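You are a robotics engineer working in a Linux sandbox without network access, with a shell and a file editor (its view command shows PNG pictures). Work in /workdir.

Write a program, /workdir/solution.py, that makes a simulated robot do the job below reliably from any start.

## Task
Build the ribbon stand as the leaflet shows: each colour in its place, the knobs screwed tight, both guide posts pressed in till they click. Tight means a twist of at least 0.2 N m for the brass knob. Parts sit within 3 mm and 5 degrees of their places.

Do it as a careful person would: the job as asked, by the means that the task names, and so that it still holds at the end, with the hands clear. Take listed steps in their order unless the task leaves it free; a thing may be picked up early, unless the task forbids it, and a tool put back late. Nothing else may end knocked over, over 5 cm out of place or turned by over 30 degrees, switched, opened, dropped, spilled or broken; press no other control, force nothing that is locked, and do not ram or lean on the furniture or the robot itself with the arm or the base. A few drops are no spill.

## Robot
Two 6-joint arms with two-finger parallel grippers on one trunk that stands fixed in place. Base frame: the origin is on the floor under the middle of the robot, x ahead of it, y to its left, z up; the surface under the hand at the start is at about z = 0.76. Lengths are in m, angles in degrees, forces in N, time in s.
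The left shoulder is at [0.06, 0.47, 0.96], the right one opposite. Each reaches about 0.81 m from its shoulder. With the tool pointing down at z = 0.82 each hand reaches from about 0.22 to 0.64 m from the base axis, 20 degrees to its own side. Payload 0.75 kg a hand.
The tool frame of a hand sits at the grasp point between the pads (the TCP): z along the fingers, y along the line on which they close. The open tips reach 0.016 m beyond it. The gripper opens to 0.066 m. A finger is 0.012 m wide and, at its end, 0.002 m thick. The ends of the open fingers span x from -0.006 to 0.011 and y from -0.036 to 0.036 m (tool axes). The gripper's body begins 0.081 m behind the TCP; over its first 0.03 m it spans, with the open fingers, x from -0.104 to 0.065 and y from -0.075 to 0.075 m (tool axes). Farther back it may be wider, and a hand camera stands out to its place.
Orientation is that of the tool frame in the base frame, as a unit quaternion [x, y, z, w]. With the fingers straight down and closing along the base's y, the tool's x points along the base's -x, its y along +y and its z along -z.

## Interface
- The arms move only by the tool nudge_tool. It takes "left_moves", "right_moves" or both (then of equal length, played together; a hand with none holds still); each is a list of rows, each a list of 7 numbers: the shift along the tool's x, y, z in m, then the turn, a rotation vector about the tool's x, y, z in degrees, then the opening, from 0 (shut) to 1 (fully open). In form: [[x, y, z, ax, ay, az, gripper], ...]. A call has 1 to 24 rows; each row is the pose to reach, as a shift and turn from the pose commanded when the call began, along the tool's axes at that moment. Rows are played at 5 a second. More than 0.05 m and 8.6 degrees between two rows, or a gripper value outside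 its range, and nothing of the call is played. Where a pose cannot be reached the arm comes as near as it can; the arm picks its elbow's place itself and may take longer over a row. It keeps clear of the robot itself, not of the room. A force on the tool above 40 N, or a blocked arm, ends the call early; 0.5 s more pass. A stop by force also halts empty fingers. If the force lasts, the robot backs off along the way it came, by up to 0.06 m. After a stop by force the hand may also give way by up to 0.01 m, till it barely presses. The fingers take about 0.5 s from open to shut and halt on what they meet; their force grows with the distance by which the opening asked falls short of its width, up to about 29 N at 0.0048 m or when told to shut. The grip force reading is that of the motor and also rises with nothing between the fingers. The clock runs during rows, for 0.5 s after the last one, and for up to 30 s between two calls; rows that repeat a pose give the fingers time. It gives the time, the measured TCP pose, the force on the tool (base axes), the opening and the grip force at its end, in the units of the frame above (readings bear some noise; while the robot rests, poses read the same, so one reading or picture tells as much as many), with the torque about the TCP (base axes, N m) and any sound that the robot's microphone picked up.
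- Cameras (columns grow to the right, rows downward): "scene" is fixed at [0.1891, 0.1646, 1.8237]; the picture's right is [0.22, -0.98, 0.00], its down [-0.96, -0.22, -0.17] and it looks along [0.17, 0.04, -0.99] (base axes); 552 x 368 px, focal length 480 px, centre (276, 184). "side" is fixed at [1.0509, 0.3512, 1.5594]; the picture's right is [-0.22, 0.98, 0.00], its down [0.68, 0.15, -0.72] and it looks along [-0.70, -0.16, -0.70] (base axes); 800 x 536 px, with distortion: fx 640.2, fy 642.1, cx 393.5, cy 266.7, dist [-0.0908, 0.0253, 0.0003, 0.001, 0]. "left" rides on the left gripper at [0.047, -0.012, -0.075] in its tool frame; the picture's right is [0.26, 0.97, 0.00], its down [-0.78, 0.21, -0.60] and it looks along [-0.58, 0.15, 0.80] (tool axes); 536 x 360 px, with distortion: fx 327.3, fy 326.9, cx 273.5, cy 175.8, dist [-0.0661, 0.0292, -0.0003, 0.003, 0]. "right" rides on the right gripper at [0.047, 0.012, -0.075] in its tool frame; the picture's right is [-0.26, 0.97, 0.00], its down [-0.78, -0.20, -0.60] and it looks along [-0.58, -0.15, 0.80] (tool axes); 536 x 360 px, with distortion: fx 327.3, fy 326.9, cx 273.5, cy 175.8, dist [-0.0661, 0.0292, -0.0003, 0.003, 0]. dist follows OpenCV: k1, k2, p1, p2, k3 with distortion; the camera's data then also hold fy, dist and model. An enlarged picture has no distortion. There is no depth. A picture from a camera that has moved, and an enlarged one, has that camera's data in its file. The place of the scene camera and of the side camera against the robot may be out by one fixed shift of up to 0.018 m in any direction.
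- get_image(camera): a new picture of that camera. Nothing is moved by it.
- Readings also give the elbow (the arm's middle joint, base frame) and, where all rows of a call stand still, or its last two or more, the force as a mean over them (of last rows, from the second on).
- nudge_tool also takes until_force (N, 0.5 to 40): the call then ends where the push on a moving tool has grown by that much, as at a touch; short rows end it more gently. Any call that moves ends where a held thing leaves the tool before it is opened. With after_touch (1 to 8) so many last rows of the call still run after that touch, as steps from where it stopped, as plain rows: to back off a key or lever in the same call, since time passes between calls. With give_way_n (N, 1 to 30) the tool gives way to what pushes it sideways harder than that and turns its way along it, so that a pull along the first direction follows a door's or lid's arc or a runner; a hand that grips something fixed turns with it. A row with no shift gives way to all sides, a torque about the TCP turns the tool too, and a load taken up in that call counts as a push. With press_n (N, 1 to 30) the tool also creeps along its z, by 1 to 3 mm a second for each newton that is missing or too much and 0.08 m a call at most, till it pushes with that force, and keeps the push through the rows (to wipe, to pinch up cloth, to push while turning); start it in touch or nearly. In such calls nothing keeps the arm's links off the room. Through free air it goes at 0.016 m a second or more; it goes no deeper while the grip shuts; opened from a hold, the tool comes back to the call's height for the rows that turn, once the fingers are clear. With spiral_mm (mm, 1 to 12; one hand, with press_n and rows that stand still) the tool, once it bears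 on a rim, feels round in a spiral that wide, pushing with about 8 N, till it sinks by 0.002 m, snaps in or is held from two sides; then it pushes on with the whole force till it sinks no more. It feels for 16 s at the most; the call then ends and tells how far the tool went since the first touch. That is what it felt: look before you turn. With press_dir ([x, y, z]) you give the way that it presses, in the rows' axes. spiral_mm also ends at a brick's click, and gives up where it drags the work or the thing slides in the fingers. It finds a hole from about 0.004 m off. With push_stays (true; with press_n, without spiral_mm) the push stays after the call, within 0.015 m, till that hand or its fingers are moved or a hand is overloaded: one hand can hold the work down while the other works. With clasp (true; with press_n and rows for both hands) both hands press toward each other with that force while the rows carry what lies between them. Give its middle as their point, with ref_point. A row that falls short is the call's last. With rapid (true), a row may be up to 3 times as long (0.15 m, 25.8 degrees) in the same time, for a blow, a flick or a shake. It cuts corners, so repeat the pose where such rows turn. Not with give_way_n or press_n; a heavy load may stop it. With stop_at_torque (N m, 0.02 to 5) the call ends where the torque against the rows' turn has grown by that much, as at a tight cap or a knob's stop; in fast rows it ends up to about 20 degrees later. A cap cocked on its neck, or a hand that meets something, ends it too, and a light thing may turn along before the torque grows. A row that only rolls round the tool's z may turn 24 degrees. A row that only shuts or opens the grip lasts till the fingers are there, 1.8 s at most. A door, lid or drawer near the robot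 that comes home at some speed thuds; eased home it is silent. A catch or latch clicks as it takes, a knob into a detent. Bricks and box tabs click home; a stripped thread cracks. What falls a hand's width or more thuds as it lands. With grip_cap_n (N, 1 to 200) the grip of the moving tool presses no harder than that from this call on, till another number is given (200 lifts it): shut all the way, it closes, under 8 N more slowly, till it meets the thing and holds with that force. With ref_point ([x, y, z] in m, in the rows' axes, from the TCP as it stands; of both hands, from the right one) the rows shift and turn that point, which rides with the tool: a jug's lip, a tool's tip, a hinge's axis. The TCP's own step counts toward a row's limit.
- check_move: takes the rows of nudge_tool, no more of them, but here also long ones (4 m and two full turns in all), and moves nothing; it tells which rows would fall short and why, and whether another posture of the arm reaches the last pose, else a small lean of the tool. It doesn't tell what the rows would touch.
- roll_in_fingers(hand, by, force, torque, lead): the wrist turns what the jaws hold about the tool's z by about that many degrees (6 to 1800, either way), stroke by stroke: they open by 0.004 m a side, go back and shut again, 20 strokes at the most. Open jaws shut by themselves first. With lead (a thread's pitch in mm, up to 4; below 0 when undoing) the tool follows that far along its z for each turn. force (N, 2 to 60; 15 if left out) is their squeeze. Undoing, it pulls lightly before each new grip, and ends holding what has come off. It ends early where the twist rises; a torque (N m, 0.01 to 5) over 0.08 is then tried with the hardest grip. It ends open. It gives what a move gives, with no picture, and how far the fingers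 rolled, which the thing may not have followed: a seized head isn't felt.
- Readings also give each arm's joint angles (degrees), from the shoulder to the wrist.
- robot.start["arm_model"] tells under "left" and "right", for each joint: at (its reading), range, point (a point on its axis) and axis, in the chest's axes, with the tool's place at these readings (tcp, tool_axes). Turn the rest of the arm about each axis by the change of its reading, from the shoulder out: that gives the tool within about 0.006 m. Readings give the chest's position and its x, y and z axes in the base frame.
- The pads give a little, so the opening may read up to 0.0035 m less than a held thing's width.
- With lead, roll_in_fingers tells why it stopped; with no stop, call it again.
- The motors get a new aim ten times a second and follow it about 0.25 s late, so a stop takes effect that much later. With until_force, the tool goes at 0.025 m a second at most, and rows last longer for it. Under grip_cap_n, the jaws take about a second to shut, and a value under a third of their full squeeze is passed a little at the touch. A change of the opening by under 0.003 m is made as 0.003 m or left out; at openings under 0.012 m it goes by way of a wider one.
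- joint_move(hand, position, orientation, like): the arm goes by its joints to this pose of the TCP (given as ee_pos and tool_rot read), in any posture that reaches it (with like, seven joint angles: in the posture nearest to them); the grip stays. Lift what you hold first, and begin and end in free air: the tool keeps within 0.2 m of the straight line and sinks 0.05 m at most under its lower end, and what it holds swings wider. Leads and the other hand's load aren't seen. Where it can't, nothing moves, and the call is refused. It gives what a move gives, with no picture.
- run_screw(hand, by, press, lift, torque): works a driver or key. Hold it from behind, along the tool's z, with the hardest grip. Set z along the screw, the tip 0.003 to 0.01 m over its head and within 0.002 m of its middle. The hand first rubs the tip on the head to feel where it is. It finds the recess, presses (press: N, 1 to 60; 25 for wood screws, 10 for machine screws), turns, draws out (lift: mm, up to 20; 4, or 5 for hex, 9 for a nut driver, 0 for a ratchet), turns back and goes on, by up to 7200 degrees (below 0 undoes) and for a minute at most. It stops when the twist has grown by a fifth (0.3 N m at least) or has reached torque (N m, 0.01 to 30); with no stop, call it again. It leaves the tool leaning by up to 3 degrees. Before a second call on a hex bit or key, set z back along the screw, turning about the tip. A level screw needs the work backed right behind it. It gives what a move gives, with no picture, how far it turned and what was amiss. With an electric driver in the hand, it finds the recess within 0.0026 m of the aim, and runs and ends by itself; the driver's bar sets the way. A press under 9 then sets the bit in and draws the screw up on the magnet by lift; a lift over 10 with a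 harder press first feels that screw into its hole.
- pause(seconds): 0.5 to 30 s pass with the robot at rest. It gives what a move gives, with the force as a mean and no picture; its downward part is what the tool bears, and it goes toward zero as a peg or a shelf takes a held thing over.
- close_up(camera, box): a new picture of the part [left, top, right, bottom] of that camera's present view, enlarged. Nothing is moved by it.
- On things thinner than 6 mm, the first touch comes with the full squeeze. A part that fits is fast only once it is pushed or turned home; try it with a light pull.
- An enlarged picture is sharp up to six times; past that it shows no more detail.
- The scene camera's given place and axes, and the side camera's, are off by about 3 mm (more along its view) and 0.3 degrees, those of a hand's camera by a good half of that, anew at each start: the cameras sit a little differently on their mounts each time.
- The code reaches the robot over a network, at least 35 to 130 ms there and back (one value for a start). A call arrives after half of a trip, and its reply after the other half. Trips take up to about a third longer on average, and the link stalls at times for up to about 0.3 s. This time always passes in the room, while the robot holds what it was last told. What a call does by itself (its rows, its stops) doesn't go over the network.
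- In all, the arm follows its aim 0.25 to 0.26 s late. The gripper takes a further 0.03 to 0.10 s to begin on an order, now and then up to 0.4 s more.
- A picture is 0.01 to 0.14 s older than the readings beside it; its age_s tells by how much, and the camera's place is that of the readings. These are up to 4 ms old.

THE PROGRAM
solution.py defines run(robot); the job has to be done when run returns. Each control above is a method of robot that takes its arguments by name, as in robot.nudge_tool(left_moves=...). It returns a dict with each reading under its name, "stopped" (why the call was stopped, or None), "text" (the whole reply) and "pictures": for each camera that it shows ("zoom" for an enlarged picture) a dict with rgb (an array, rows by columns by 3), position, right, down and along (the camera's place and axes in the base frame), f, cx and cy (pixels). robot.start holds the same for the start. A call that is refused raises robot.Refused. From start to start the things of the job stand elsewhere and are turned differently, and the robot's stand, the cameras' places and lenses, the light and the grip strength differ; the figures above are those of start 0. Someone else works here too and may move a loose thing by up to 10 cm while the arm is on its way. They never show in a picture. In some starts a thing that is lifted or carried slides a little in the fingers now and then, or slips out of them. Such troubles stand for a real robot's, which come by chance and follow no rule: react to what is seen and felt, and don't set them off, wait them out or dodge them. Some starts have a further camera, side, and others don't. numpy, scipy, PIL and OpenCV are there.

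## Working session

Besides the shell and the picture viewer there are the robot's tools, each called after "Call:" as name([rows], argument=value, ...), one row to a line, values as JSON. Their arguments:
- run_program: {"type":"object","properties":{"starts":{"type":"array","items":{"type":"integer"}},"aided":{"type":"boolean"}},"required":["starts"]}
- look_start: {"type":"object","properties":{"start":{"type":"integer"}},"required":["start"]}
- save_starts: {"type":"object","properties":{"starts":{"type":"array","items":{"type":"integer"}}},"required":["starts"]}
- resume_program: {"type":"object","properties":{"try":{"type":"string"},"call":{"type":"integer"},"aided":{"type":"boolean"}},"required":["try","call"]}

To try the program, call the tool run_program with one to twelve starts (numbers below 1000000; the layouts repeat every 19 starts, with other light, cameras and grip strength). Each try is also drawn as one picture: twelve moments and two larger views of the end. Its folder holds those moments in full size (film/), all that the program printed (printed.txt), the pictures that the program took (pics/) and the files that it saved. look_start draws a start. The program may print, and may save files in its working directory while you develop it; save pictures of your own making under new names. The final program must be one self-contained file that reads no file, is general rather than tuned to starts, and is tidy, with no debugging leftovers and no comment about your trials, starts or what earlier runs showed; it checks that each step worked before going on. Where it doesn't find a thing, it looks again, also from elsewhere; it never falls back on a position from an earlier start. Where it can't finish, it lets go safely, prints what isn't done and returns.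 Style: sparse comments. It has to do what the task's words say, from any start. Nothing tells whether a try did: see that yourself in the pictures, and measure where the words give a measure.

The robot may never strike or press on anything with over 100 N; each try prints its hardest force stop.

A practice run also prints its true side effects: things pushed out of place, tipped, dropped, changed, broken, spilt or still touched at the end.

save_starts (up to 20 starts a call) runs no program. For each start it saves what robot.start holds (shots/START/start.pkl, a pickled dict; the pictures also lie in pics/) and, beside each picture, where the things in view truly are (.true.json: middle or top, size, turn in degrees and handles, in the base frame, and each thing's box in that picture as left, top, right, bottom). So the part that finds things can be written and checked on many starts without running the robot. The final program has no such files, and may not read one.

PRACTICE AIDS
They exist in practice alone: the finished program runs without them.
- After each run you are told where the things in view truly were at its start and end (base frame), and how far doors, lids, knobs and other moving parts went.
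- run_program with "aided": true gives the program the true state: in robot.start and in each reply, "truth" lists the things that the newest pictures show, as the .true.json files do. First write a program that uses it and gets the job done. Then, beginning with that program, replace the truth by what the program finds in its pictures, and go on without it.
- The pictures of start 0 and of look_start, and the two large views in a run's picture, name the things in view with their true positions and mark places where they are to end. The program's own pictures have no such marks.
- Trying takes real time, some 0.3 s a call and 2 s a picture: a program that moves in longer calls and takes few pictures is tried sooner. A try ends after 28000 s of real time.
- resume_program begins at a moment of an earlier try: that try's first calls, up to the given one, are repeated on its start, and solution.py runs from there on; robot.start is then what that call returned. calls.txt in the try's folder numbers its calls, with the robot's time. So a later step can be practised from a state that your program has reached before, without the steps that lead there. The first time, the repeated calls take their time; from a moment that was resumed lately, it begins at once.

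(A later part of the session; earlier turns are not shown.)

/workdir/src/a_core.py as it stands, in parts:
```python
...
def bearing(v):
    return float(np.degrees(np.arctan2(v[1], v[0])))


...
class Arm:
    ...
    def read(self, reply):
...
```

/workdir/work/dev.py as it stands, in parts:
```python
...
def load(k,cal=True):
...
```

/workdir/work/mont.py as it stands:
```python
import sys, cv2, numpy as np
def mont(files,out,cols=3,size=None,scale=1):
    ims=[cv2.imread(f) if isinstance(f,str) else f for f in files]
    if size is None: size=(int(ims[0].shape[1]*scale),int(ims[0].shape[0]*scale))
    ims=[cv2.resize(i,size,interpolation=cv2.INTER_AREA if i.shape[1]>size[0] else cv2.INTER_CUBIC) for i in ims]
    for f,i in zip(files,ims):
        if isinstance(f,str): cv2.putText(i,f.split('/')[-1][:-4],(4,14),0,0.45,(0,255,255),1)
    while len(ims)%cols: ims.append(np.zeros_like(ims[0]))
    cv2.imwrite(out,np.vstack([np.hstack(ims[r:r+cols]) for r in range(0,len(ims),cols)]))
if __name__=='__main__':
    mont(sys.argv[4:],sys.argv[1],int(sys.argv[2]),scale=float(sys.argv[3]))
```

```bash
cd /workdir && cat src/b_calib.py src/c_model.py
```

```text
# ---------------------------------------------------------------- overhead camera and calibration

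class Overhead:
    def __init__(self, robot):
        self.robot = robot
        self.whole = Picture(robot.start["pictures"]["scene"])
        self.T = self.whole.given

    def enlarge(self, box):
        picture = Picture(self.robot.close_up(camera="scene", box=[int(v) for v in box])["pictures"]["zoom"])
        picture.T = self.T
        return picture

    def look(self, point, zoom=6):
        self.whole.T = self.T
        half = self.whole.size / zoom / 2
        middle = np.clip(self.whole.project(point), half, self.whole.size - half)
        return self.enlarge(np.r_[np.round(middle - half), np.round(middle + half)])

    def survey(self, zoom=4):
        """The work area in one large picture, joined from enlarged ones."""
        self.whole = Picture(self.robot.get_image(camera="scene")["pictures"]["scene"])
        self.whole.T = self.T
        spots = Plan(self.whole, TABLE, WORK_AREA, 0.02).pixels.reshape(-1, 2)
        size = self.whole.size
        joined = Picture(self.robot.start["pictures"]["scene"])
        joined.T, joined.f, joined.centre = self.T, joined.f * zoom, (joined.centre + 0.5) * zoom - 0.5
        joined.rgb = np.zeros((size[1] * zoom, size[0] * zoom, 3), np.uint8)
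        for column, row in itertools.product(range(zoom), repeat=2):
            low, high = size * [column, row] // zoom, size * [column + 1, row + 1] // zoom
            if not ((spots > low - 3) & (spots < high + 3)).all(1).any():
                continue
            tile = self.enlarge(np.r_[low, high])
            pixels = np.stack(np.meshgrid(*(np.arange(a * zoom, b * zoom) for a, b in zip(low, high))), -1)
            source = np.clip((pixels - joined.centre) * tile.f / joined.f + tile.centre, 0, tile.size - 1)
            joined.rgb[low[1] * zoom:high[1] * zoom, low[0] * zoom:high[0] * zoom] = np.clip(
                tile.sample(source) * tile.gain_against(self.whole), 1, 255)
        return joined


def landmarks(picture):
    """Spots of texture on the table: their pixels, rough places and descriptors."""
    area = np.array(WORK_AREA) + [0.02, 0.05, 0, 0]
    if picture.arm:
        area = np.clip(np.repeat(picture.eye[:2], 2) + [-0.42, 0.42, -0.42, 0.42], area[[0, 0, 2, 2]], area[[1, 1, 3, 3]])
    plan = Plan(picture, TABLE, area, 0.0007)
    valid = plan.valid & ((plan.points - picture.eye) @ picture.T[:3, 2] > 0.05)
    valid &= picture.sample(plan.pixels, picture.hidden) == 0
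    grey = np.log(cv2.cvtColor(plan.rgb, cv2.COLOR_RGB2GRAY).astype(np.float32) + 15)
    weight = valid.astype(np.float32)
    grey -= cv2.GaussianBlur(grey * weight, (0, 0), 20) / (cv2.GaussianBlur(weight, (0, 0), 20) + 1e-6)
    grey = np.clip(128 + 260 * grey * weight, 0, 255).astype(np.uint8)
    sift = cv2.SIFT_create(nfeatures=3000 if picture.arm else 12000, contrastThreshold=0.012)
    spots, descriptors = sift.detectAndCompute(grey, cv2.erode(valid.astype(np.uint8), np.ones((13, 13))))
    if not spots:
        return np.zeros((0, 2)), np.zeros((0, 3)), np.zeros((0, 128), np.float32)
    places = plan.place([spot.pt for spot in spots])
    return picture.project(places), places, np.sqrt(descriptors / descriptors.sum(1, keepdims=True))


def common_landmarks(a, b):
    if min(len(a[0]), len(b[0])) < 20:
        return None
    distance = np.linalg.norm(a[1][:, None, :2].astype(np.float32) - b[1][:, :2].astype(np.float32), axis=2)
    likeness = np.where(distance < 0.11, a[2] @ b[2].T, 0)
    rows, best = np.arange(len(likeness)), likeness.argmax(1)
    first, mutual = likeness[rows, best], likeness.argmax(0)[best] == rows
    likeness[rows, best] = 0
    good = np.nonzero(mutual & (first > 0.85) & (1 - first < 0.64 * (1 - likeness.max(1))))[0]
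    if len(good) < 14:
        return None
    H, inliers = cv2.findHomography(a[1][good, :2] * 1000, b[1][best[good], :2] * 1000, cv2.RANSAC, 4.0)
    if H is None or inliers.sum() < 14:
        return None
    good = np.random.default_rng(0).permutation(good[inliers.ravel() > 0])[:80]
    return a[0][good], b[0][best[good]]


def calibrate(arms, overhead, pictures):
    """Finds joint offsets and camera mounts such that all pictures agree on the table's texture."""
    found = [landmarks(picture) for picture in pictures]
    first, second, rays_a, rays_b = [], [], [], []
    for i, j in itertools.combinations(range(len(pictures)), 2):
        common = common_landmarks(found[i], found[j])
        if common:
            first += [i] * len(common[0])
            second += [j] * len(common[0])
            rays_a.append(pictures[i].local_rays(common[0]))
            rays_b.append(pictures[j].local_rays(common[1]))
    for arm in arms:
        if sum(pictures[i].arm is arm for i in set(first + second)) < 6:
            raise Trouble("too few pictures of the %s hand match" % arm.name)
    rays_a, rays_b = np.vstack(rays_a), np.vstack(rays_b)

    def adopt(x):
        for arm, y in zip(arms, x[:30].reshape(2, 15)):
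            arm.offset, arm.mount, arm.shift = y[:6], pose(rot(np.radians(y[9:12])), y[6:9] / 1000), y[12:] / 1000
        given = overhead.whole.given
        overhead.T = pose(rot(np.radians(x[33:36])) @ given[:3, :3], given[:3, 3] + x[30:33] / 1000)
        for picture in pictures:
            picture.T = picture.arm.camera_pose(picture) if picture.arm else overhead.T
        return np.array([picture.T for picture in pictures])

    def misfit(x):
        poses, hits, slopes = adopt(x), [], []
        for index, rays in ((first, rays_a), (second, rays_b)):
            way = np.einsum("nij,nj->ni", poses[index, :3, :3], rays)
            slopes.append(way[:, :2] / way[:, 2:])
            hits.append(poses[index, :2, 3] + slopes[-1] * (TABLE + x[36] / 1000 - poses[index, 2, 3:]))
        miss, parallax = 1000 * (hits[0] - hits[1]), unit(slopes[0] - slopes[1])
        return np.r_[miss[:, 0] * parallax[:, 1] - miss[:, 1] * parallax[:, 0], (miss * parallax).sum(1)]

    per_arm = np.r_[1, 1, 1, 3, 3, 3, 2, 2, 3, [0.2] * 3, [0.3] * 3]
    spread = np.r_[per_arm, per_arm, [12] * 3, [0.3] * 3, 3]
    x, count = np.zeros(37), len(first)
    for scale in (30, 20, 10, 5, 3, 2, 1, 1, 0.6, 0.6, 0.6, 0.6, 0.6, 0.6):
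        r = misfit(x)
        slope = np.array([(misfit(x + d) - r) / 0.01 for d in 0.01 * np.eye(37)]).T
        weight = 1 / (1 + (r / scale) ** 2) ** 2
        weight[count:] *= weight[:count]
        weight *= 0.2 / scale ** 2
        x = x - np.linalg.solve(slope.T @ (slope * weight[:, None]) + np.diag(spread ** -2),
                                slope.T @ (weight * r) + x / spread ** 2)
    error = np.median(np.abs(misfit(x)[:count]))
    log("calibration", count, round(error, 2), x)
    if error > 1.2:
        raise Trouble("the pictures do not agree")
    return TABLE + x[36] / 1000


# ---------------------------------------------------------------- shapes

class Shape:
    """Solids and visible edges of a thing in its own frame, given in mm."""

    def __init__(self, rods=(), blocks=(), circles=(), lobes=()):
        self.rods = np.reshape(rods, (-1, 5)) / 1000  # x, y, radius, low, high
        self.blocks = np.reshape(blocks, (-1, 4)) / 1000  # half length, half width, low, high
        lines = [(np.zeros((0, 3)),) * 2]
        for x, y, radius, z, *wave in np.reshape(circles, (-1, 4)).tolist() + list(lobes):
            count = int(max(16, 3 * radius))
            phase = (np.arange(count)[:, None] + [0, 0.01]) * 2 * np.pi / count
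            reach = radius + (wave[0] * np.cos(wave[1] * phase) if wave else 0)
            points = np.stack([x + reach * np.cos(phase), y + reach * np.sin(phase), z + 0 * phase], -1) / 1000
            lines.append((points[:, 0], unit(points[:, 1] - points[:, 0])))
        self.hulls = [np.array(list(itertools.product((-a, a), (-b, b), ends))) for a, b, *ends in self.blocks]
        for corners in self.hulls:
            lines += [self.segment(p, q, 0.005) for p, q in itertools.combinations(corners, 2) if (p != q).sum() == 1]
        self.lines = [np.vstack(part) for part in zip(*lines)]
        self.hulls += [np.array([[x, y, z] + r * heading(k) for z in ends for k in range(0, 360, 15)])
                       for x, y, r, *ends in self.rods]
        self.points = np.vstack(self.hulls)
        self.low, self.high = self.points.min(0), self.points.max(0)
        self.middle, self.radius = (self.low + self.high) / 2, np.linalg.norm(self.high - self.low) / 2

    @staticmethod
    def segment(a, b, step):
        count = int(np.linalg.norm(b - a) / step) + 1
        return a + (np.arange(count)[:, None] + 0.5) / count * (b - a), np.tile(unit(b - a), (count, 1))

    def edges(self, eye):
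        """Points and directions of the edges, with the rods' outlines as seen from an eye."""
        lines = [self.lines]
        for x, y, radius, low, high in self.rods:
            way = eye - [x, y, 0]
            if np.hypot(*way[:2]) > 1.5 * radius:
                for side in (-1, 1):
                    foot = [x, y, 0] + radius * heading(
                        bearing(way) + side * np.degrees(np.arccos(radius / np.hypot(*way[:2]))))
                    lines.append(self.segment(foot + UP * low, foot + UP * high, 0.002))
        return [np.vstack(part) for part in zip(*lines)]

    def distance(self, points):
        x, y, z = np.moveaxis(points, -1, 0)
        solids = [(np.hypot(x - a, y - b) - r, np.maximum(low - z, z - high)) for a, b, r, low, high in self.rods]
        solids += [(np.abs(x) - a, np.abs(y) - b, np.maximum(low - z, z - high)) for a, b, low, high in self.blocks]
        return np.min([np.sqrt(sum(np.maximum(d, 0) ** 2 for d in sides)) + np.minimum(np.max(sides, 0), 0)
                       for sides in solids], 0)


def reel_shape(height):
    return Shape(rods=[(0, 0, 28, 0, 1.5), (0, 0, 26.3, 1.5, height - 1.5), (0, 0, 28, height - 1.5, height)],
                 circles=[(0, 0, 28, 0), (0, 0, 28, height), (0, 0, 13.7, height), (0, 0, 8.65, height)])


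# The base's y points from the row of holes to the row of spindles.
SPINDLES = [(-82, 18), (0, 18), (82, 18)]
HOLES = [(-41, -40), (41, -40)]
BASE = Shape(blocks=[(125, 60, 0, 22)],
             rods=[(x, y, *size) for x, y in SPINDLES for size in ((8, 22, 78.6), (6.5, 78.6, 80.6), (2.9, 80.6, 96.3))],
             circles=[(x, y, *size) for x, y in SPINDLES for size in ((8, 22), (6.5, 80.6), (2, 97.3))]
             + [(x, y, 4.7, 21.8) for x, y in HOLES])
RING = Shape(rods=[(0, 0, 18, 0, 11)], circles=[(0, 0, 18, 0), (0, 0, 18, 11), (0, 0, 8.7, 11)])
WIDE_REEL, NARROW_REEL = reel_shape(29), reel_shape(16)
BAR = Shape(blocks=[(102, 12, 0, 10)], circles=[(x, 0, 3.7, 10) for x, _ in SPINDLES])
KNOB = Shape(rods=[(0, 0, 8, 0, 9.3), (0, 0, 13.5, 9.3, 20.3)], circles=[(0, 0, 8, 0)],
             lobes=[(0, 0, 13.5, 9.2, 0.6, 8), (0, 0, 12.8, 20.9, 0.6, 8)])
POST = Shape(rods=[(0, 0, 4, 0.5, 11), (0, 0, 8, 11, 15), (0, 0, 6, 15, 52), (0, 0, 7.9, 52, 56.1)],
             circles=[(0, 0, 3.1, 0), (0, 0, 8, 11), (0, 0, 8, 15), (0, 0, 7.9, 52), (0, 0, 7.1, 56.8)])
LONG_BOARD = Shape(blocks=[(140, 95, 0, 8)])
HOLDERS = [(-45, -70), (45, -70)]
SHORT_BOARD = Shape(blocks=[(115, 100, 0, 8)], rods=[(x, y, 9, 8, 20) for x, y in HOLDERS],
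                    circles=[(x, y, radius, 20) for x, y in HOLDERS for radius in (9, 4.6)])
LEAFLET = Shape(blocks=[(5, 220, 0, 310)])
PLATFORM = Shape(blocks=[(180, 610, 780, 835)], rods=[(60, y, 85, 835, 1000) for y in (-470, 470)])


class Thing:
    def __init__(self, name, shape, T=None):
        self.name, self.shape, self.T = name, shape, T

    @property
    def middle(self):
        return apply(self.T, self.shape.middle)

    @property
    def axis(self):
        return self.T[:3, 2]

    def at(self, T):
        return Thing(self.name, self.shape, T)


def clearance(points, things, enough=0.02):
    """The distance of each point from the nearest thing, up to a distance that is enough."""
    result = np.full(points.shape[:-1], enough)
    for thing in things:
        local = apply(inverse(thing.T), points)
        near = ((local > thing.shape.low - enough) & (local < thing.shape.high + enough)).all(-1)
        if near.any():
            result[near] = np.minimum(result[near], thing.shape.distance(local[near]))
    return result


# ---------------------------------------------------------------- fitting shapes to pictures

class Evidence:
    """The colour steps that pictures show across a thing's visible edges. Moves are in mm and degrees."""

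    def __init__(self, thing, pictures, others, reach):
        self.depth = max(6, int(reach))
        parts = [self.gather(thing, picture, others, reach) for picture in pictures]
        self.slopes, self.offsets, self.strengths = (np.vstack(part) for part in zip(*parts))
        self.count = len(self.slopes)

    def gather(self, thing, picture, others, reach):
        points, ways = thing.shape.edges(apply(inverse(thing.T), picture.eye))
        points, ways = apply(thing.T, points), ways @ thing.T[:3, :3].T
        rays = unit(picture.eye - points)
        sight = points[:, None] + np.geomspace(0.0008, 0.1, 30)[:, None] * rays[:, None]
        pixels = picture.project(points)
        seen = picture.shows(pixels, 4) & (np.abs((rays * ways).sum(1)) < 0.95)
        seen[seen] = clearance(sight[seen], [thing, *others], 0.001).min(1) > -0.0002
        seen &= picture.sample(pixels[None], picture.hidden)[0] == 0
        if not seen.any():
            return np.zeros((0, 6)), np.zeros((0, self.depth)), np.zeros((0, self.depth))
        points, ways, rays, pixels = points[seen], ways[seen], rays[seen], pixels[seen]
        across = unit(np.cross(rays, ways))
        along = unit(picture.project(points + 0.001 * ways) - pixels)
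        normal = along[:, ::-1] * [1, -1]
        scale = ((picture.project(points + 0.001 * across) - pixels) * normal).sum(1)
        step = max(0.5, np.median(np.abs(scale)) / 8)
        half = int(reach * np.median(np.abs(scale)) / step) + 6
        spots = pixels[:, None] + step * np.arange(-half, half + 1)[:, None] * normal[:, None]
        profile = np.mean([picture.sample(spots + 2 * k * step * along[:, None], picture.smooth)
                           for k in range(-2, 3)], 0)
        change = np.linalg.norm(profile[:, 2:] - profile[:, :-2], axis=2) / (profile[:, 1:-1].mean(2) + 30)
        change *= (picture.sample(spots, picture.hidden) == 0)[:, 1:-1] & picture.shows(spots, 3)[:, 1:-1]
        before, here, after = change[:, :-2], change[:, 1:-1], change[:, 2:]
        peaks = np.where((here > before) & (here >= after) & (before * after > 0), here, 0)
        offsets = np.arange(2 - half, half - 1) + (after - before) / np.maximum(4 * here - 2 * (before + after), 1e-6)
        best = np.argsort(-peaks, axis=1)[:, :self.depth]
        peaks, offsets = np.take_along_axis(peaks, best, 1), np.take_along_axis(offsets, best, 1)
        slopes = np.c_[across, np.cross(1000 * (points - thing.middle), across) * np.pi / 180]
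        return slopes, offsets * step / scale[:, None], peaks ** 2 / (peaks ** 2 + 0.06 ** 2)

    def likeness(self, moves, blur):
        miss = self.offsets - (moves @ self.slopes.T)[..., None]
        return self.strengths * np.exp(-0.5 * np.minimum((miss / blur) ** 2, 50))

    def support(self, moves, blur=0.4):
        return self.likeness(moves, blur).max(-1).sum(-1) / max(self.count, 1)

    def settle(self, move, blurs, stiffness, home):
        for blur in np.repeat(blurs, 3):
            share = self.likeness(move, blur) * self.strengths
            share *= 0.1 / blur ** 2 / (share.sum(1, keepdims=True) + 0.15)
            move = np.linalg.solve(self.slopes.T @ (self.slopes * share.sum(1, keepdims=True)) + stiffness,
                                   self.slopes.T @ (share * self.offsets).sum(1) + stiffness @ home)
        return move


def fit(thing, pictures, others, spread, axes=np.eye(3)):
    """The pose that suits the pictures best, and the share of its edges that they show.

    spread tells how far off the thing's pose may be along and about the axes, in mm and degrees.
    """
    root = np.kron(np.eye(2), axes) * np.maximum(spread, 0.01)
    stiffness, first = np.linalg.inv(root @ root.T), thing
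    random = np.random.default_rng(0)

    def moved(thing, move):
        R = rot(np.radians(move[3:]))
        return thing.at(pose(R, thing.middle + move[:3] / 1000 - R @ thing.middle) @ thing.T)

    def home(thing):
        return np.r_[1000 * (first.middle - thing.middle), np.degrees(rotvec(first.T[:3, :3] @ thing.T[:3, :3].T))]

    reach = min(2.5 * max(*spread[:3], 12 * thing.shape.radius * max(spread[3:])) + 1.5, 16)
    evidence, trials = Evidence(thing, pictures, others, reach), []
    guesses = random.normal(size=(int(150 * reach), 6)) @ root.T
    scores = np.concatenate([evidence.support(part, 0.9) for part in np.array_split(guesses, int(reach))])
    for guess in [np.zeros(6), *guesses[np.argsort(-scores)[:int(reach / 2) + 2]]]:
        trial = moved(thing, evidence.settle(guess, [1.0, 0.6], stiffness, np.zeros(6)))
        if any(np.abs(home(trial) - home(other)).max() < 0.7 for _, other, _ in trials):
            continue
        for blurs in ([0.7, 0.5], [0.35, 0.25]):
            close = Evidence(trial, pictures, others, 2.5)
            move = close.settle(np.zeros(6), blurs, stiffness, home(trial))
            trial = moved(trial, move)
        support = close.support(move) if close.count >= 25 else 0
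        trials.append((support - 0.004 * home(trial) @ stiffness @ home(trial), trial, support))
    _, best, support = max(trials, key=lambda trial: trial[0])
    return best.T, support
```

```bash
cd /workdir && cat src/d_find.py work/t_data.py work/dev.py
```

```text
# ---------------------------------------------------------------- finding things

# Log colour against that of the boards: red over green, blue over green, brightness; and how far each may stray.
MATERIALS = {
    "wood": ((0, 0, -0.1), (0.12, 0.16, 0.45)),
    "dark wood": ((0.1, 0.19, -0.45), (0.24, 0.16, 0.6)),
    "black": ((-0.17, 0.35, -0.95), (0.16, 0.16, 0.75)),
    "steel": ((-0.2, 0.36, 0), (0.14, 0.17, 0.85)),
    "paper": ((-0.15, 0.29, 0.3), (0.09, 0.11, 0.5)),
    "brass": ((0.1, -0.7, -0.1), (0.25, 0.38, 0.8)),
    "red": ((0.9, 0.36, -0.95), (0.35, 0.2, 0.6)),
    "yellow": ((0.05, -0.75, 0.05), (0.2, 0.35, 0.55)),
    "green": ((-0.9, -0.12, -0.35), (0.4, 0.25, 0.6)),
    "white": ((-0.18, 0.33, 0.6), (0.12, 0.14, 0.35)),
    "purple": ((0.18, 0.95, -0.55), (0.18, 0.28, 0.6)),
    "blue": ((-0.55, 0.88, -0.2), (0.28, 0.28, 0.6)),
}
UPRIGHT, LYING, UPSIDE_DOWN = (turn([0, 1, 0], degrees) for degrees in (0, 90, 180))


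def log_colour(rgb):
    red, green, blue = np.moveaxis(np.log(rgb + np.float32(4)), -1, 0)
    return np.stack([red - green, blue - green, green], -1)


def board_colour(picture):
    colours = log_colour(Plan(picture, TABLE, (0.3, 0.55, -0.25, 0.75), 0.003).rgb).reshape(-1, 3)
    middle = np.array([0.2, -0.38, 4.8])
    for width in ((0.25, 0.25, 1), (0.15, 0.15, 0.6), (0.1, 0.1, 0.5)):
        middle = np.median(colours[(np.abs(colours - middle) < width).all(1)], 0)
    return middle


def floor_under(point, things, table):
    levels = np.arange(table + 0.025, table, -0.0005)
    inside = clearance(np.c_[np.tile(point[:2], (len(levels), 1)), levels], things) < 0
    return levels[inside.argmax()] if inside.any() else table


def resting(shape, R, point):
    """The pose of a shape with its middle above a point and its lowest part at that point's height."""
    return pose(R, point - R @ shape.middle - UP * ((shape.points - shape.middle) @ R[2]).min())


def grain(image, blur, faint):
    """The direction of an image's steps at each pixel, as the cosine and sine of twice its angle."""
    across, down = (np.atleast_3d(cv2.Scharr(image, cv2.CV_32F, k, 1 - k, scale=1 / 32)) for k in (1, 0))
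    parts = np.stack([across ** 2 - down ** 2, 2 * across * down, across ** 2 + down ** 2], -1).sum(2)
    parts = cv2.GaussianBlur(parts, (0, 0), blur)
    return parts[..., :2] / (parts[..., 2:] + faint ** 2)


class Finder:
    """Looks in one picture for patches with the colour and the outline of a thing."""
    STEP = 0.0015

    def __init__(self, picture, reference, table, area=WORK_AREA):
        self.picture, self.table, self.layers = picture, table, {}
        self.plan = Plan(picture, table + 0.015, area, self.STEP)
        self.free = self.plan.valid & (picture.sample(self.plan.pixels, picture.hidden) == 0)
        self.free &= (self.plan.points - picture.eye) @ picture.T[:3, 2] > 0.05
        self.colour = log_colour(self.plan.rgb * np.float32(picture.gain_against(reference))) - board_colour(reference)
        self.grain = grain(np.log(self.plan.rgb + np.float32(20)), 1.2, 0.07)

    def layer(self, material):
        if material not in self.layers:
            middle, width = MATERIALS[material]
            self.layers[material] = 1 / (1 + (((self.colour - middle) / width) ** 2).sum(-1) ** 3)
            if material == "steel":
                glint = cv2.GaussianBlur(cv2.Laplacian(np.float32(self.colour), -1) ** 2, (0, 0), 1.5).sum(-1)
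                self.layers[material] *= glint / (glint + 0.08)
        return np.float32(self.free * self.layers[material])

    def silhouette(self, thing):
        mask = np.zeros(self.free.shape, np.uint8)
        for hull in thing.shape.hulls:
            spots = self.picture.on_level(self.picture.project(apply(thing.T, hull)), self.plan.z)
            pixels = np.int32(16 * (spots[:, :2] - self.plan.origin) / self.STEP)
            cv2.fillConvexPoly(mask, cv2.convexHull(pixels), 1, shift=4)
        return mask

    def explain(self, thing):
        """Takes the pixels that show a known thing out of the search."""
        self.free &= cv2.dilate(self.silhouette(thing), np.ones((3, 3))) == 0

    def cover(self, thing):
        """The share of a thing's silhouette that has its colour."""
        inside = self.silhouette(thing) > 0
        return float(self.layer(KINDS[thing.name][1])[inside].sum() / max(inside.sum(), 1))

    def leaflet(self):
        """The leaflet, by the white strip along its foot."""
        def outline(step):
            x, y = np.meshgrid(*[np.arange(-80, 81) * step] * 2)
            depth = np.where(x < -0.002, 0.002 - x / 4, -x)
            return np.float32(np.where(x > 0.02, 1, np.maximum(depth, np.abs(y) - 0.215)))

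        score, spot, degrees = next(self.patches("paper", outline, np.arange(-24, 25, 1.5), 1, 2))
        foot = self.picture.on_level(self.picture.project(spot), self.table) + [0.003, 0, 0]
        self.dbg = score
        return Thing("leaflet", LEAFLET, pose(turn(UP, degrees) @ turn([0, 1, 0], 30), foot))

    def patches(self, material, outline, turns, count, coarse):
        """The best places and turns for an outline, given as a function from points to distances."""
        step = self.STEP * coarse
        layers = np.dstack([self.layer(material), self.grain * self.free[..., None]])
        layers = cv2.split(np.ascontiguousarray(cv2.blur(layers, (coarse, coarse))[::coarse, ::coarse]))
        distance = outline(step)
        best, best_turn = np.full(layers[0].shape, -1.0), np.zeros(layers[0].shape)
        for degrees in turns:
            matrix = cv2.getRotationMatrix2D([len(distance) // 2] * 2, -float(degrees), 1)
            turned = cv2.warpAffine(distance, matrix, distance.shape, borderMode=cv2.BORDER_REPLICATE)
            inside, rim, around = ((turned > low) & (turned <= high) for low, high in
                                   ((-1, -0.001), (-0.002, 0.002), (0.002, 0.008 + step)))
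            kernels = np.dstack([inside / inside.sum() - 0.4 * around / around.sum(),
                                 grain(turned, 0.5, 1e-5) * rim[..., None] / rim.sum()])
            score = sum(cv2.filter2D(layer, -1, kernel, borderType=cv2.BORDER_CONSTANT)
                        for layer, kernel in zip(layers, cv2.split(np.float32(kernels)))) / 2
            best, best_turn = np.maximum(best, score), np.where(score > best, degrees, best_turn)
        for _ in range(count):
            row, column = np.unravel_index(best.argmax(), best.shape)
            yield best[row, column], self.plan.place(np.array([column, row]) * coarse), best_turn[row, column]
            cv2.circle(best, (int(column), int(row)), int(0.024 * coarse / step), -1, -1)

    def guesses(self, name, R, known, count):
        shape, material = KINDS[name]
        large = shape.radius > 0.08
        half = np.ptp(shape.points @ R[2]) / 2

        def outline(step):
            span = np.arange(-int(shape.radius / step) - 8, int(shape.radius / step) + 9) * step
            points = np.stack(np.meshgrid(span, span, np.linspace(-0.9, 0.9, 5) * half), -1) @ R + shape.middle
            return np.float32(shape.distance(points).min(2))

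        turns = range(0, 180, 4) if large else range(0, 180, 10) if R is LYING else [0]
        for score, spot, degrees in self.patches(material, outline, turns, count, 2 if large else 1):
            if score > 0.2:
                floor = floor_under(spot, [] if shape is BASE else known, self.table) + 0.008 * (shape is BAR)
                height = shape.blocks[0, 3] if large else half
                spot = self.picture.on_level(self.picture.project(spot), floor + height) - UP * height
                for flip in (0, 180)[:1 + (len(turns) > 1)]:
                    yield resting(shape, turn(UP, degrees + flip) @ R, spot)

    def find(self, name, known, count):
        """Things of a kind with their merits, the most likely first."""
        shape, found = KINDS[name][0], []
        if shape is POST:
            poses = list(self.guesses(name, LYING, known, count + 4))
            poses += [board.T @ pose(None, [x / 1000, y / 1000, 0.009])
                      for board in known if board.shape is SHORT_BOARD for x, y in HOLDERS]
        else:
            poses = self.guesses(name, UPRIGHT, known, count + 1 + (shape is RING))
        for T in poses:
            thing = Thing(name, shape, T)
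            spread = [3, 3, 1, 0.1, 0.1, 1.5] if shape.radius > 0.08 else [3, 3, 2.5, 9, 9, 15 if shape is KNOB else 4]
            thing.T, support = fit(thing, [self.picture], known, spread)
            found.append((support * self.cover(thing) ** 0.5, thing))
        chosen = []
        for merit, thing in sorted(found, key=lambda item: -item[0]):
            if all(np.linalg.norm(thing.middle - other.middle) > 0.016 for _, other in chosen):
                chosen.append((merit, thing))
        return chosen


KINDS = {"long board": (LONG_BOARD, "wood"), "short board": (SHORT_BOARD, "wood"),
         "base": (BASE, "dark wood"), "top bar": (BAR, "dark wood"),
         **{colour + " reel": (WIDE_REEL, colour) for colour in ("red", "yellow", "green")},
         **{colour + " reel": (NARROW_REEL, colour) for colour in ("white", "purple", "blue")},
         "spacer ring": (RING, "black"), "knob": (KNOB, "brass"), "guide post": (POST, "steel")}

import pickle, time
np.set_printoptions(precision=2,suppress=True,linewidth=170)
def log(*a): print(*a)
def finger_mask(picture):
    mask=np.zeros(picture.rgb.shape[:2],np.uint8)
    T=picture.arm.forward(picture.joints+picture.arm.offset)
    for s in(-1,1):
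        V=np.array([(x,s*(picture.opening/2+y),z) for z,xs,ys in((17,(-2,12),(-2,4)),(-35,(-26,22),(-1,22)),(-50,(-28,30),(0,30))) for x in xs for y in np.array(ys)/1000])*[.001,1,.001]
        cv2.fillConvexPoly(mask,cv2.convexHull(picture.project(apply(T,V)).astype(np.int32)),255)
    return mask
VIEWS={'left':[(0.36,0.70,0.95,-90,0,0),(0.44,0.62,0.94,-130,15,20),(0.30,0.55,0.97,10,0,0),(0.40,0.42,0.94,95,0,0),(0.46,0.40,0.95,-80,20,-90),(0.34,0.30,0.99,20,0,0),(0.47,0.30,0.94,130,0,0),(0.40,0.20,0.94,-100,0,0),(0.30,0.16,0.95,-20,10,-50),(0.42,0.06,0.94,70,0,0),(0.44,-0.02,0.95,-140,22,-50),(0.33,0.02,0.93,-50,0,0),(0.36,0.50,0.95,60,20,120)],
'right':[(0.30,-0.25,0.96,40,0,0),(0.44,-0.22,0.94,120,0,0),(0.38,-0.10,0.93,80,0,0),(0.47,-0.06,0.94,170,18,45),(0.32,-0.02,0.95,0,0,0),(0.42,0.04,0.94,-80,18,55),(0.45,-0.08,0.95,-110,0,0),(0.36,-0.16,0.97,60,20,0),(0.30,-0.05,0.94,-30,15,120)]}
def pack(p): return dict(png=cv2.imencode('.png',p.rgb)[1],T=p.T,given=p.given,f=p.f,centre=p.centre,arm=p.arm.name if p.arm else None,joints=p.joints,opening=p.opening)
def run(robot):
    t=time.time()
    L,R=Arm(robot,'left'),Arm(robot,'right'); O=Overhead(robot)
    def jgo(a,T):
        q=a.solve(T)
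        if q is None: print('unreachable',T[:3,3]); return False
        a.follow([q]); return True
    def park(a):
        s=1 if a is L else -1
        jgo(a,pose(hand_rotation(s*90),[0.05,s*0.78,1.12]))
    park(R);park(L)
    pics=[O.survey()]
    whole=robot.get_image(camera='scene')
    for a in (R,L):
        for x,y,z,yaw,lean,to in VIEWS[a.name]:
            if jgo(a,pose(hand_rotation(yaw,lean,to),[x,y,z])):
                a.wait(); pics.append(a.look())
        if a is R: park(a)
    start={k:v for k,v in robot.start.items()}
    pickle.dump(dict(start=start,pics=[pack(p) for p in pics],truth=whole.get('truth'),whole=whole['pictures']['scene']),open('data.pkl','wb'))
import pickle,glob,sys,os
for f in sorted(glob.glob('/workdir/src/*.py')): exec(compile(open(f).read(),f,'exec'))
np.set_printoptions(precision=2,suppress=True,linewidth=170)
sys.path.insert(0,'/workdir/work')
from mont import mont
def P(t):
    p=Picture.__new__(Picture); p.rgb,p.T,p.f,p.centre=t[:4]; p.given=p.T; p.arm=None; p.fingers=t[4] if len(t)>4 else None; return p
def gam(a,g=0.8): return (255*(a[:,:,::-1]/255.)**g).astype(np.uint8).copy()
def grid(p,o,u,v,w,h,s=12,name=''):
    a,b=np.meshgrid(np.arange(-w*s//2,w*s//2)/s,-np.arange(-h*s//2,h*s//2)/s)
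    im=gam(p.sample(p.project(o+(a[...,None]*u+b[...,None]*v)/1000)))
    ov=im.copy()
    for k in range(-100,101,5):
        c=(0,255,255) if k==0 else (0,255,0)
        x=w*s//2+k*s; y=h*s//2-k*s
        cv2.line(ov,(x,0),(x,h*s),c,1); cv2.line(ov,(0,y),(w*s,y),c,1)
    im=cv2.addWeighted(im,0.7,ov,0.3,0); cv2.putText(im,name,(4,14),0,0.5,(0,255,255),1)
    return im
import time, json
class FakeRobot:
    def __init__(s,start): s.start=start
def unpack(d,arms):
    p=Picture.__new__(Picture); p.rgb=cv2.imdecode(d['png'],1); p.T,p.given,p.f,p.centre=d['T'],d['given'],d['f'],d['centre']
    p.arm=arms.get(d['arm']); p.joints=d['joints']; p.opening=d['opening']; return p
def load(k,cal=True):
    f=glob.glob(f'/workdir/runs/01[01]_start{190+k}/data.pkl')[0]
    d=pickle.load(open(f,'rb')); r=FakeRobot(d['start'])
    arms={n:Arm(r,n) for n in('left','right')}; O=Overhead(r)
    pics=[unpack(p,arms) for p in d['pics']]
    z=None
    if cal:
        c=pickle.load(open(f'/workdir/work/cal{k}.pkl','rb'))
        for n,a in arms.items(): a.offset,a.mount,a.shift=c[n]
        O.T=c['O']; z=c['z']
        for p in pics: p.T=p.arm.camera_pose(p) if p.arm else O.T
    return arms,O,pics,d['truth'],z
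def log(*a): print(*a)
def draw(p,things,others=(),scale=1,crop=None,g=0.8):
    im=gam(p.rgb,g)
    o=np.zeros(2)
    if crop:
        c=p.project(things[0].middle); h=int(crop*p.f/np.linalg.norm(p.eye-things[0].middle)); o=np.round(c-h).astype(int)
        im=cv2.warpAffine(im,np.float32([[1,0,-o[0]],[0,1,-o[1]]]),(2*h,2*h)); scale=scale/(2*h)
    im=cv2.resize(im,None,fx=scale,fy=scale,interpolation=cv2.INTER_CUBIC)
    for t in things:
        pts,w=t.shape.edges(apply(inverse(t.T),p.eye)); pts=apply(t.T,pts); rays=unit(p.eye-pts)
        sight=pts[:,None]+np.geomspace(0.0008,0.1,30)[:,None]*rays[:,None]
        seen=clearance(sight,[*things,*others],0.001).min(1)>-0.0002
        px=p.project(pts); hid=p.sample(px[None],p.hidden)[0]>0
        for q,hh in zip(px[seen],hid[seen]):
            if np.abs(q).max()<1e4: cv2.circle(im,tuple((((q-o+0.5)*scale-0.5)*16).astype(int).tolist()),16,(0,0,255) if hh else (0,255,0),-1,cv2.LINE_AA,4)
    return im
```

View /workdir/start0/pics/000_side.png

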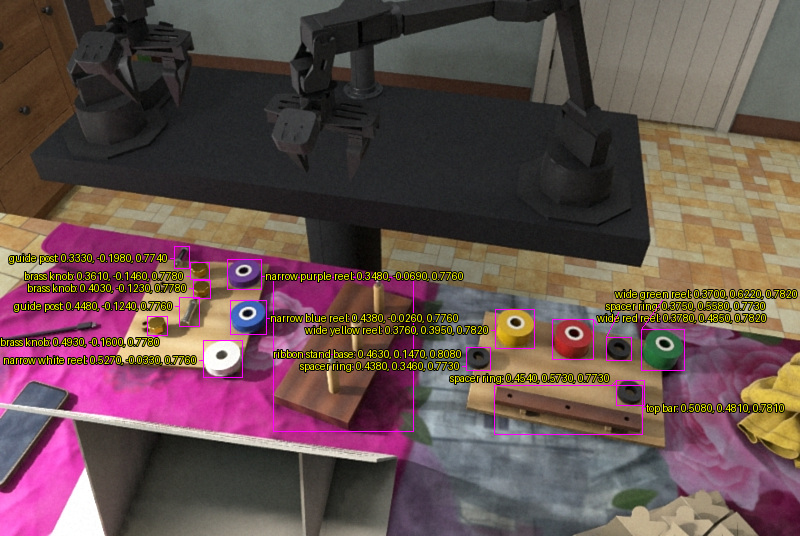

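```bash
cd /workdir && cat work/v11.py && cat start0/pics/000_scene.true.json 2>/dev/null | head -c 3000; ls start0/pics; cat > work/q1.py <<'E'
exec(open('/workdir/work/dev.py').read())
arms,O,pics,truth,z=load(0)
a=arms['left']
print(a.points,a.axes,a.at,a.limits,a.tool,sep='\n')
print(arms['right'].limits, arms['right'].axes)
for k in (0,5):
    w=pickle.load(open(f'work/world{k}.pkl','rb'))
    for n,T in w: print(k,n,T[:3,3]*1000,T[:3,2],round(bearing(T[:3,0])))
E
OMP_NUM_THREADS=1 python work/q1.py
```

```text
exec(open('/workdir/work/dev.py').read())
ims=[]
for k in map(int,sys.argv[1:]):
    d=pickle.load(open(f'/workdir/work/sv{k}.pkl','rb')); s=P(d[:4]); truth,z=d[4:]
    t0=time.time(); F=Finder(s,s,z); known=[]; lf=F.leaflet(); F.explain(lf); line=f'{k}: {F.dbg:.2f} '; allt=[lf]
    for name in KINDS:
        n={'spacer ring':3,'knob':3,'guide post':2}.get(name,1)
        f=F.find(name,known,n)
        tr=[t for t in truth if name.split()[0] in t['name'] or name.split()[-1] in t['name'] and 'reel' not in name]
        line+=name.split()[0][:4]
        for i,(m,th) in enumerate(f[:n+1]):
            e=min([np.linalg.norm(th.middle-t['centre']) for t in tr],default=0)*1000
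            flag='!' if (i<n and e>16) else ''
            if 'post' in name or 'base' in name:
                t=min(tr,key=lambda t:np.linalg.norm(th.middle-t['centre']))
                if 'base' in name and i<n and abs(wrap(bearing(th.T[:3,0])-t['yaw']))>5: flag+='FLIP'
            line+=f' {"(" if i>=n else ""}{m*100:.0f}{flag}'
        line+=' |'
        for _,th,*_ in f[:n]:
            known.append(th); allt.append(th)
            if 'board' not in name: F.explain(th)
    print(line,round(time.time()-t0,1),flush=True)

    pickle.dump([(t.name,t.T) for t in allt],open(f'/workdir/work/world{k}.pkl','wb'))
    im=draw(s,allt); pl=Plan(P((im,*d[1:4])),0.775,(0.22,0.72,-0.32,0.88),0.0014); cv2.imwrite(f'/workdir/work/w{k}.png',np.rot90(pl.rgb,1)[:, ::-1])
000_left.json
000_left.png
000_right.json
000_right.png
000_scene.json
000_scene.png
000_side.json
000_side.png
[[0.06 0.47 0.91]
 [0.06 0.47 0.96]
 [0.16 0.33 1.21]
 [0.28 0.17 1.19]
 [0.34 0.09 1.18]
 [0.34 0.09 1.07]]
[[ 0.    0.   -1.  ]
 [ 0.8   0.6   0.  ]
 [ 0.8   0.6   0.  ]
 [-0.59  0.8   0.11]
 [ 0.8   0.6  -0.  ]
 [ 0.01 -0.01  1.  ]]
[53.29 23.81 72.26  0.03 84.77 53.17]
[[-175.  175.]
 [-104.   70.]
 [   2.  178.]
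 [-175.  175.]
 [-105.  126.]
 [-175.  175.]]
[[-1.    0.   -0.01  0.34]
 [ 0.    1.    0.01  0.09]
 [ 0.01  0.01 -1.    0.98]
 [ 0.    0.    0.    1.  ]]
[[-175.  175.]
 [-104.   70.]
 [   2.  178.]
 [-175.  175.]
 [-105.  126.]
 [-175.  175.]] [[ 0.    0.    1.  ]
 [-0.86  0.51  0.  ]
 [-0.86  0.51  0.  ]
 [ 0.5   0.86  0.1 ]
 [-0.86  0.51 -0.  ]
 [-0.   -0.01 -1.  ]]
0 leaflet [644.42  52.92 759.17] [0.5  0.04 0.87] 4
0 long board [436.52 481.32 758.67] [0. 0. 1.] -92
0 short board [ 439.39 -122.93  758.34] [ 0. -0.  1.] 9
0 base [465.01 144.77 758.55] [0. 0. 1.] -10
0 top bar [510.85 479.4  774.62] [-0. -0.  1.] -92
0 red reel [380.78 483.53 765.77] [ 0. -0.  1.] 0
0 yellow reel [378.18 393.18 766.68] [ 0.   -0.01  1.  ] 0
0 green reel [373.73 624.66 759.2 ] [ 0.01 -0.02  1.  ] 0
0 white reel [529.29 -35.76 766.7 ] [-0.02  0.01  1.  ] 0
0 purple reel [350.33 -72.47 766.13] [-0.    0.01  1.  ] 0
0 blue reel [441.02 -28.83 765.22] [-0.    0.01  1.  ] 0
0 spacer ring [377.95 556.86 765.29] [-0.  0.  1.] 0
0 spacer ring [441.15 344.23 765.52] [-0.01 -0.    1.  ] 0
0 spacer ring [457.82 571.91 764.78] [-0. -0.  1.] 0
0 knob [ 363.19 -150.4   765.3 ] [-0.02  0.03  1.  ] -12
0 knob [ 406.53 -126.93  765.96] [-0.04  0.02  1.  ] 4
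0 knob [ 496.93 -164.5   765.23] [-0.03  0.04  1.  ] -9
0 guide post [ 422.01 -130.16  773.06] [0.99 0.1  0.02] 32
0 guide post [ 296.89 -208.79  763.48] [0.98 0.15 0.1 ] 14
5 leaflet [638.82 125.46 757.95] [0.49 0.08 0.87] 9
5 long board [417.8  525.56 756.82] [0. 0. 1.] 90
5 short board [437.   -59.47 757.52] [ 0. -0.  1.] -8
5 base [445.99 203.25 757.7 ] [0. 0. 1.] -22
5 top bar [492.15 525.32 772.52] [-0. -0.  1.] -90
5 red reel [332.64 487.74 764.34] [ 0. -0.  1.] 0
5 yellow reel [332.73 379.52 759.11] [-0.15 -0.09  0.98] 0
5 green reel [352.82 637.15 763.  ] [ 0.01 -0.02  1.  ] 0
5 white reel [525.98  -7.67 765.55] [-0.02  0.02  1.  ] 0
5 purple reel [354.46  37.64 764.82] [-0.    0.01  1.  ] 0
5 blue reel [446.83   3.78 764.25] [-0.    0.01  1.  ] 0
5 spacer ring [470.29 378.64 757.8 ] [-0.   -0.29  0.96] 0
5 spacer ring [432.21 495.2  763.14] [ 0.   -0.01  1.  ] 0
5 spacer ring [469.51 706.6  756.92] [-0.01  0.02  1.  ] 0
5 knob [ 426.24 -144.44  765.1 ] [-0.05  0.04  1.  ] 1
5 knob [ 337.67 -116.58  765.01] [-0.03  0.04  1.  ] -17
5 knob [ 515.86 -144.33  764.62] [-0.02  0.03  1.  ] -2
5 guide post [ 382.4  -122.24  766.18] [ 0.01 -0.01  1.  ] -8
5 guide post [333.9  -55.4  770.57] [ 1.   -0.04  0.07] 8
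```

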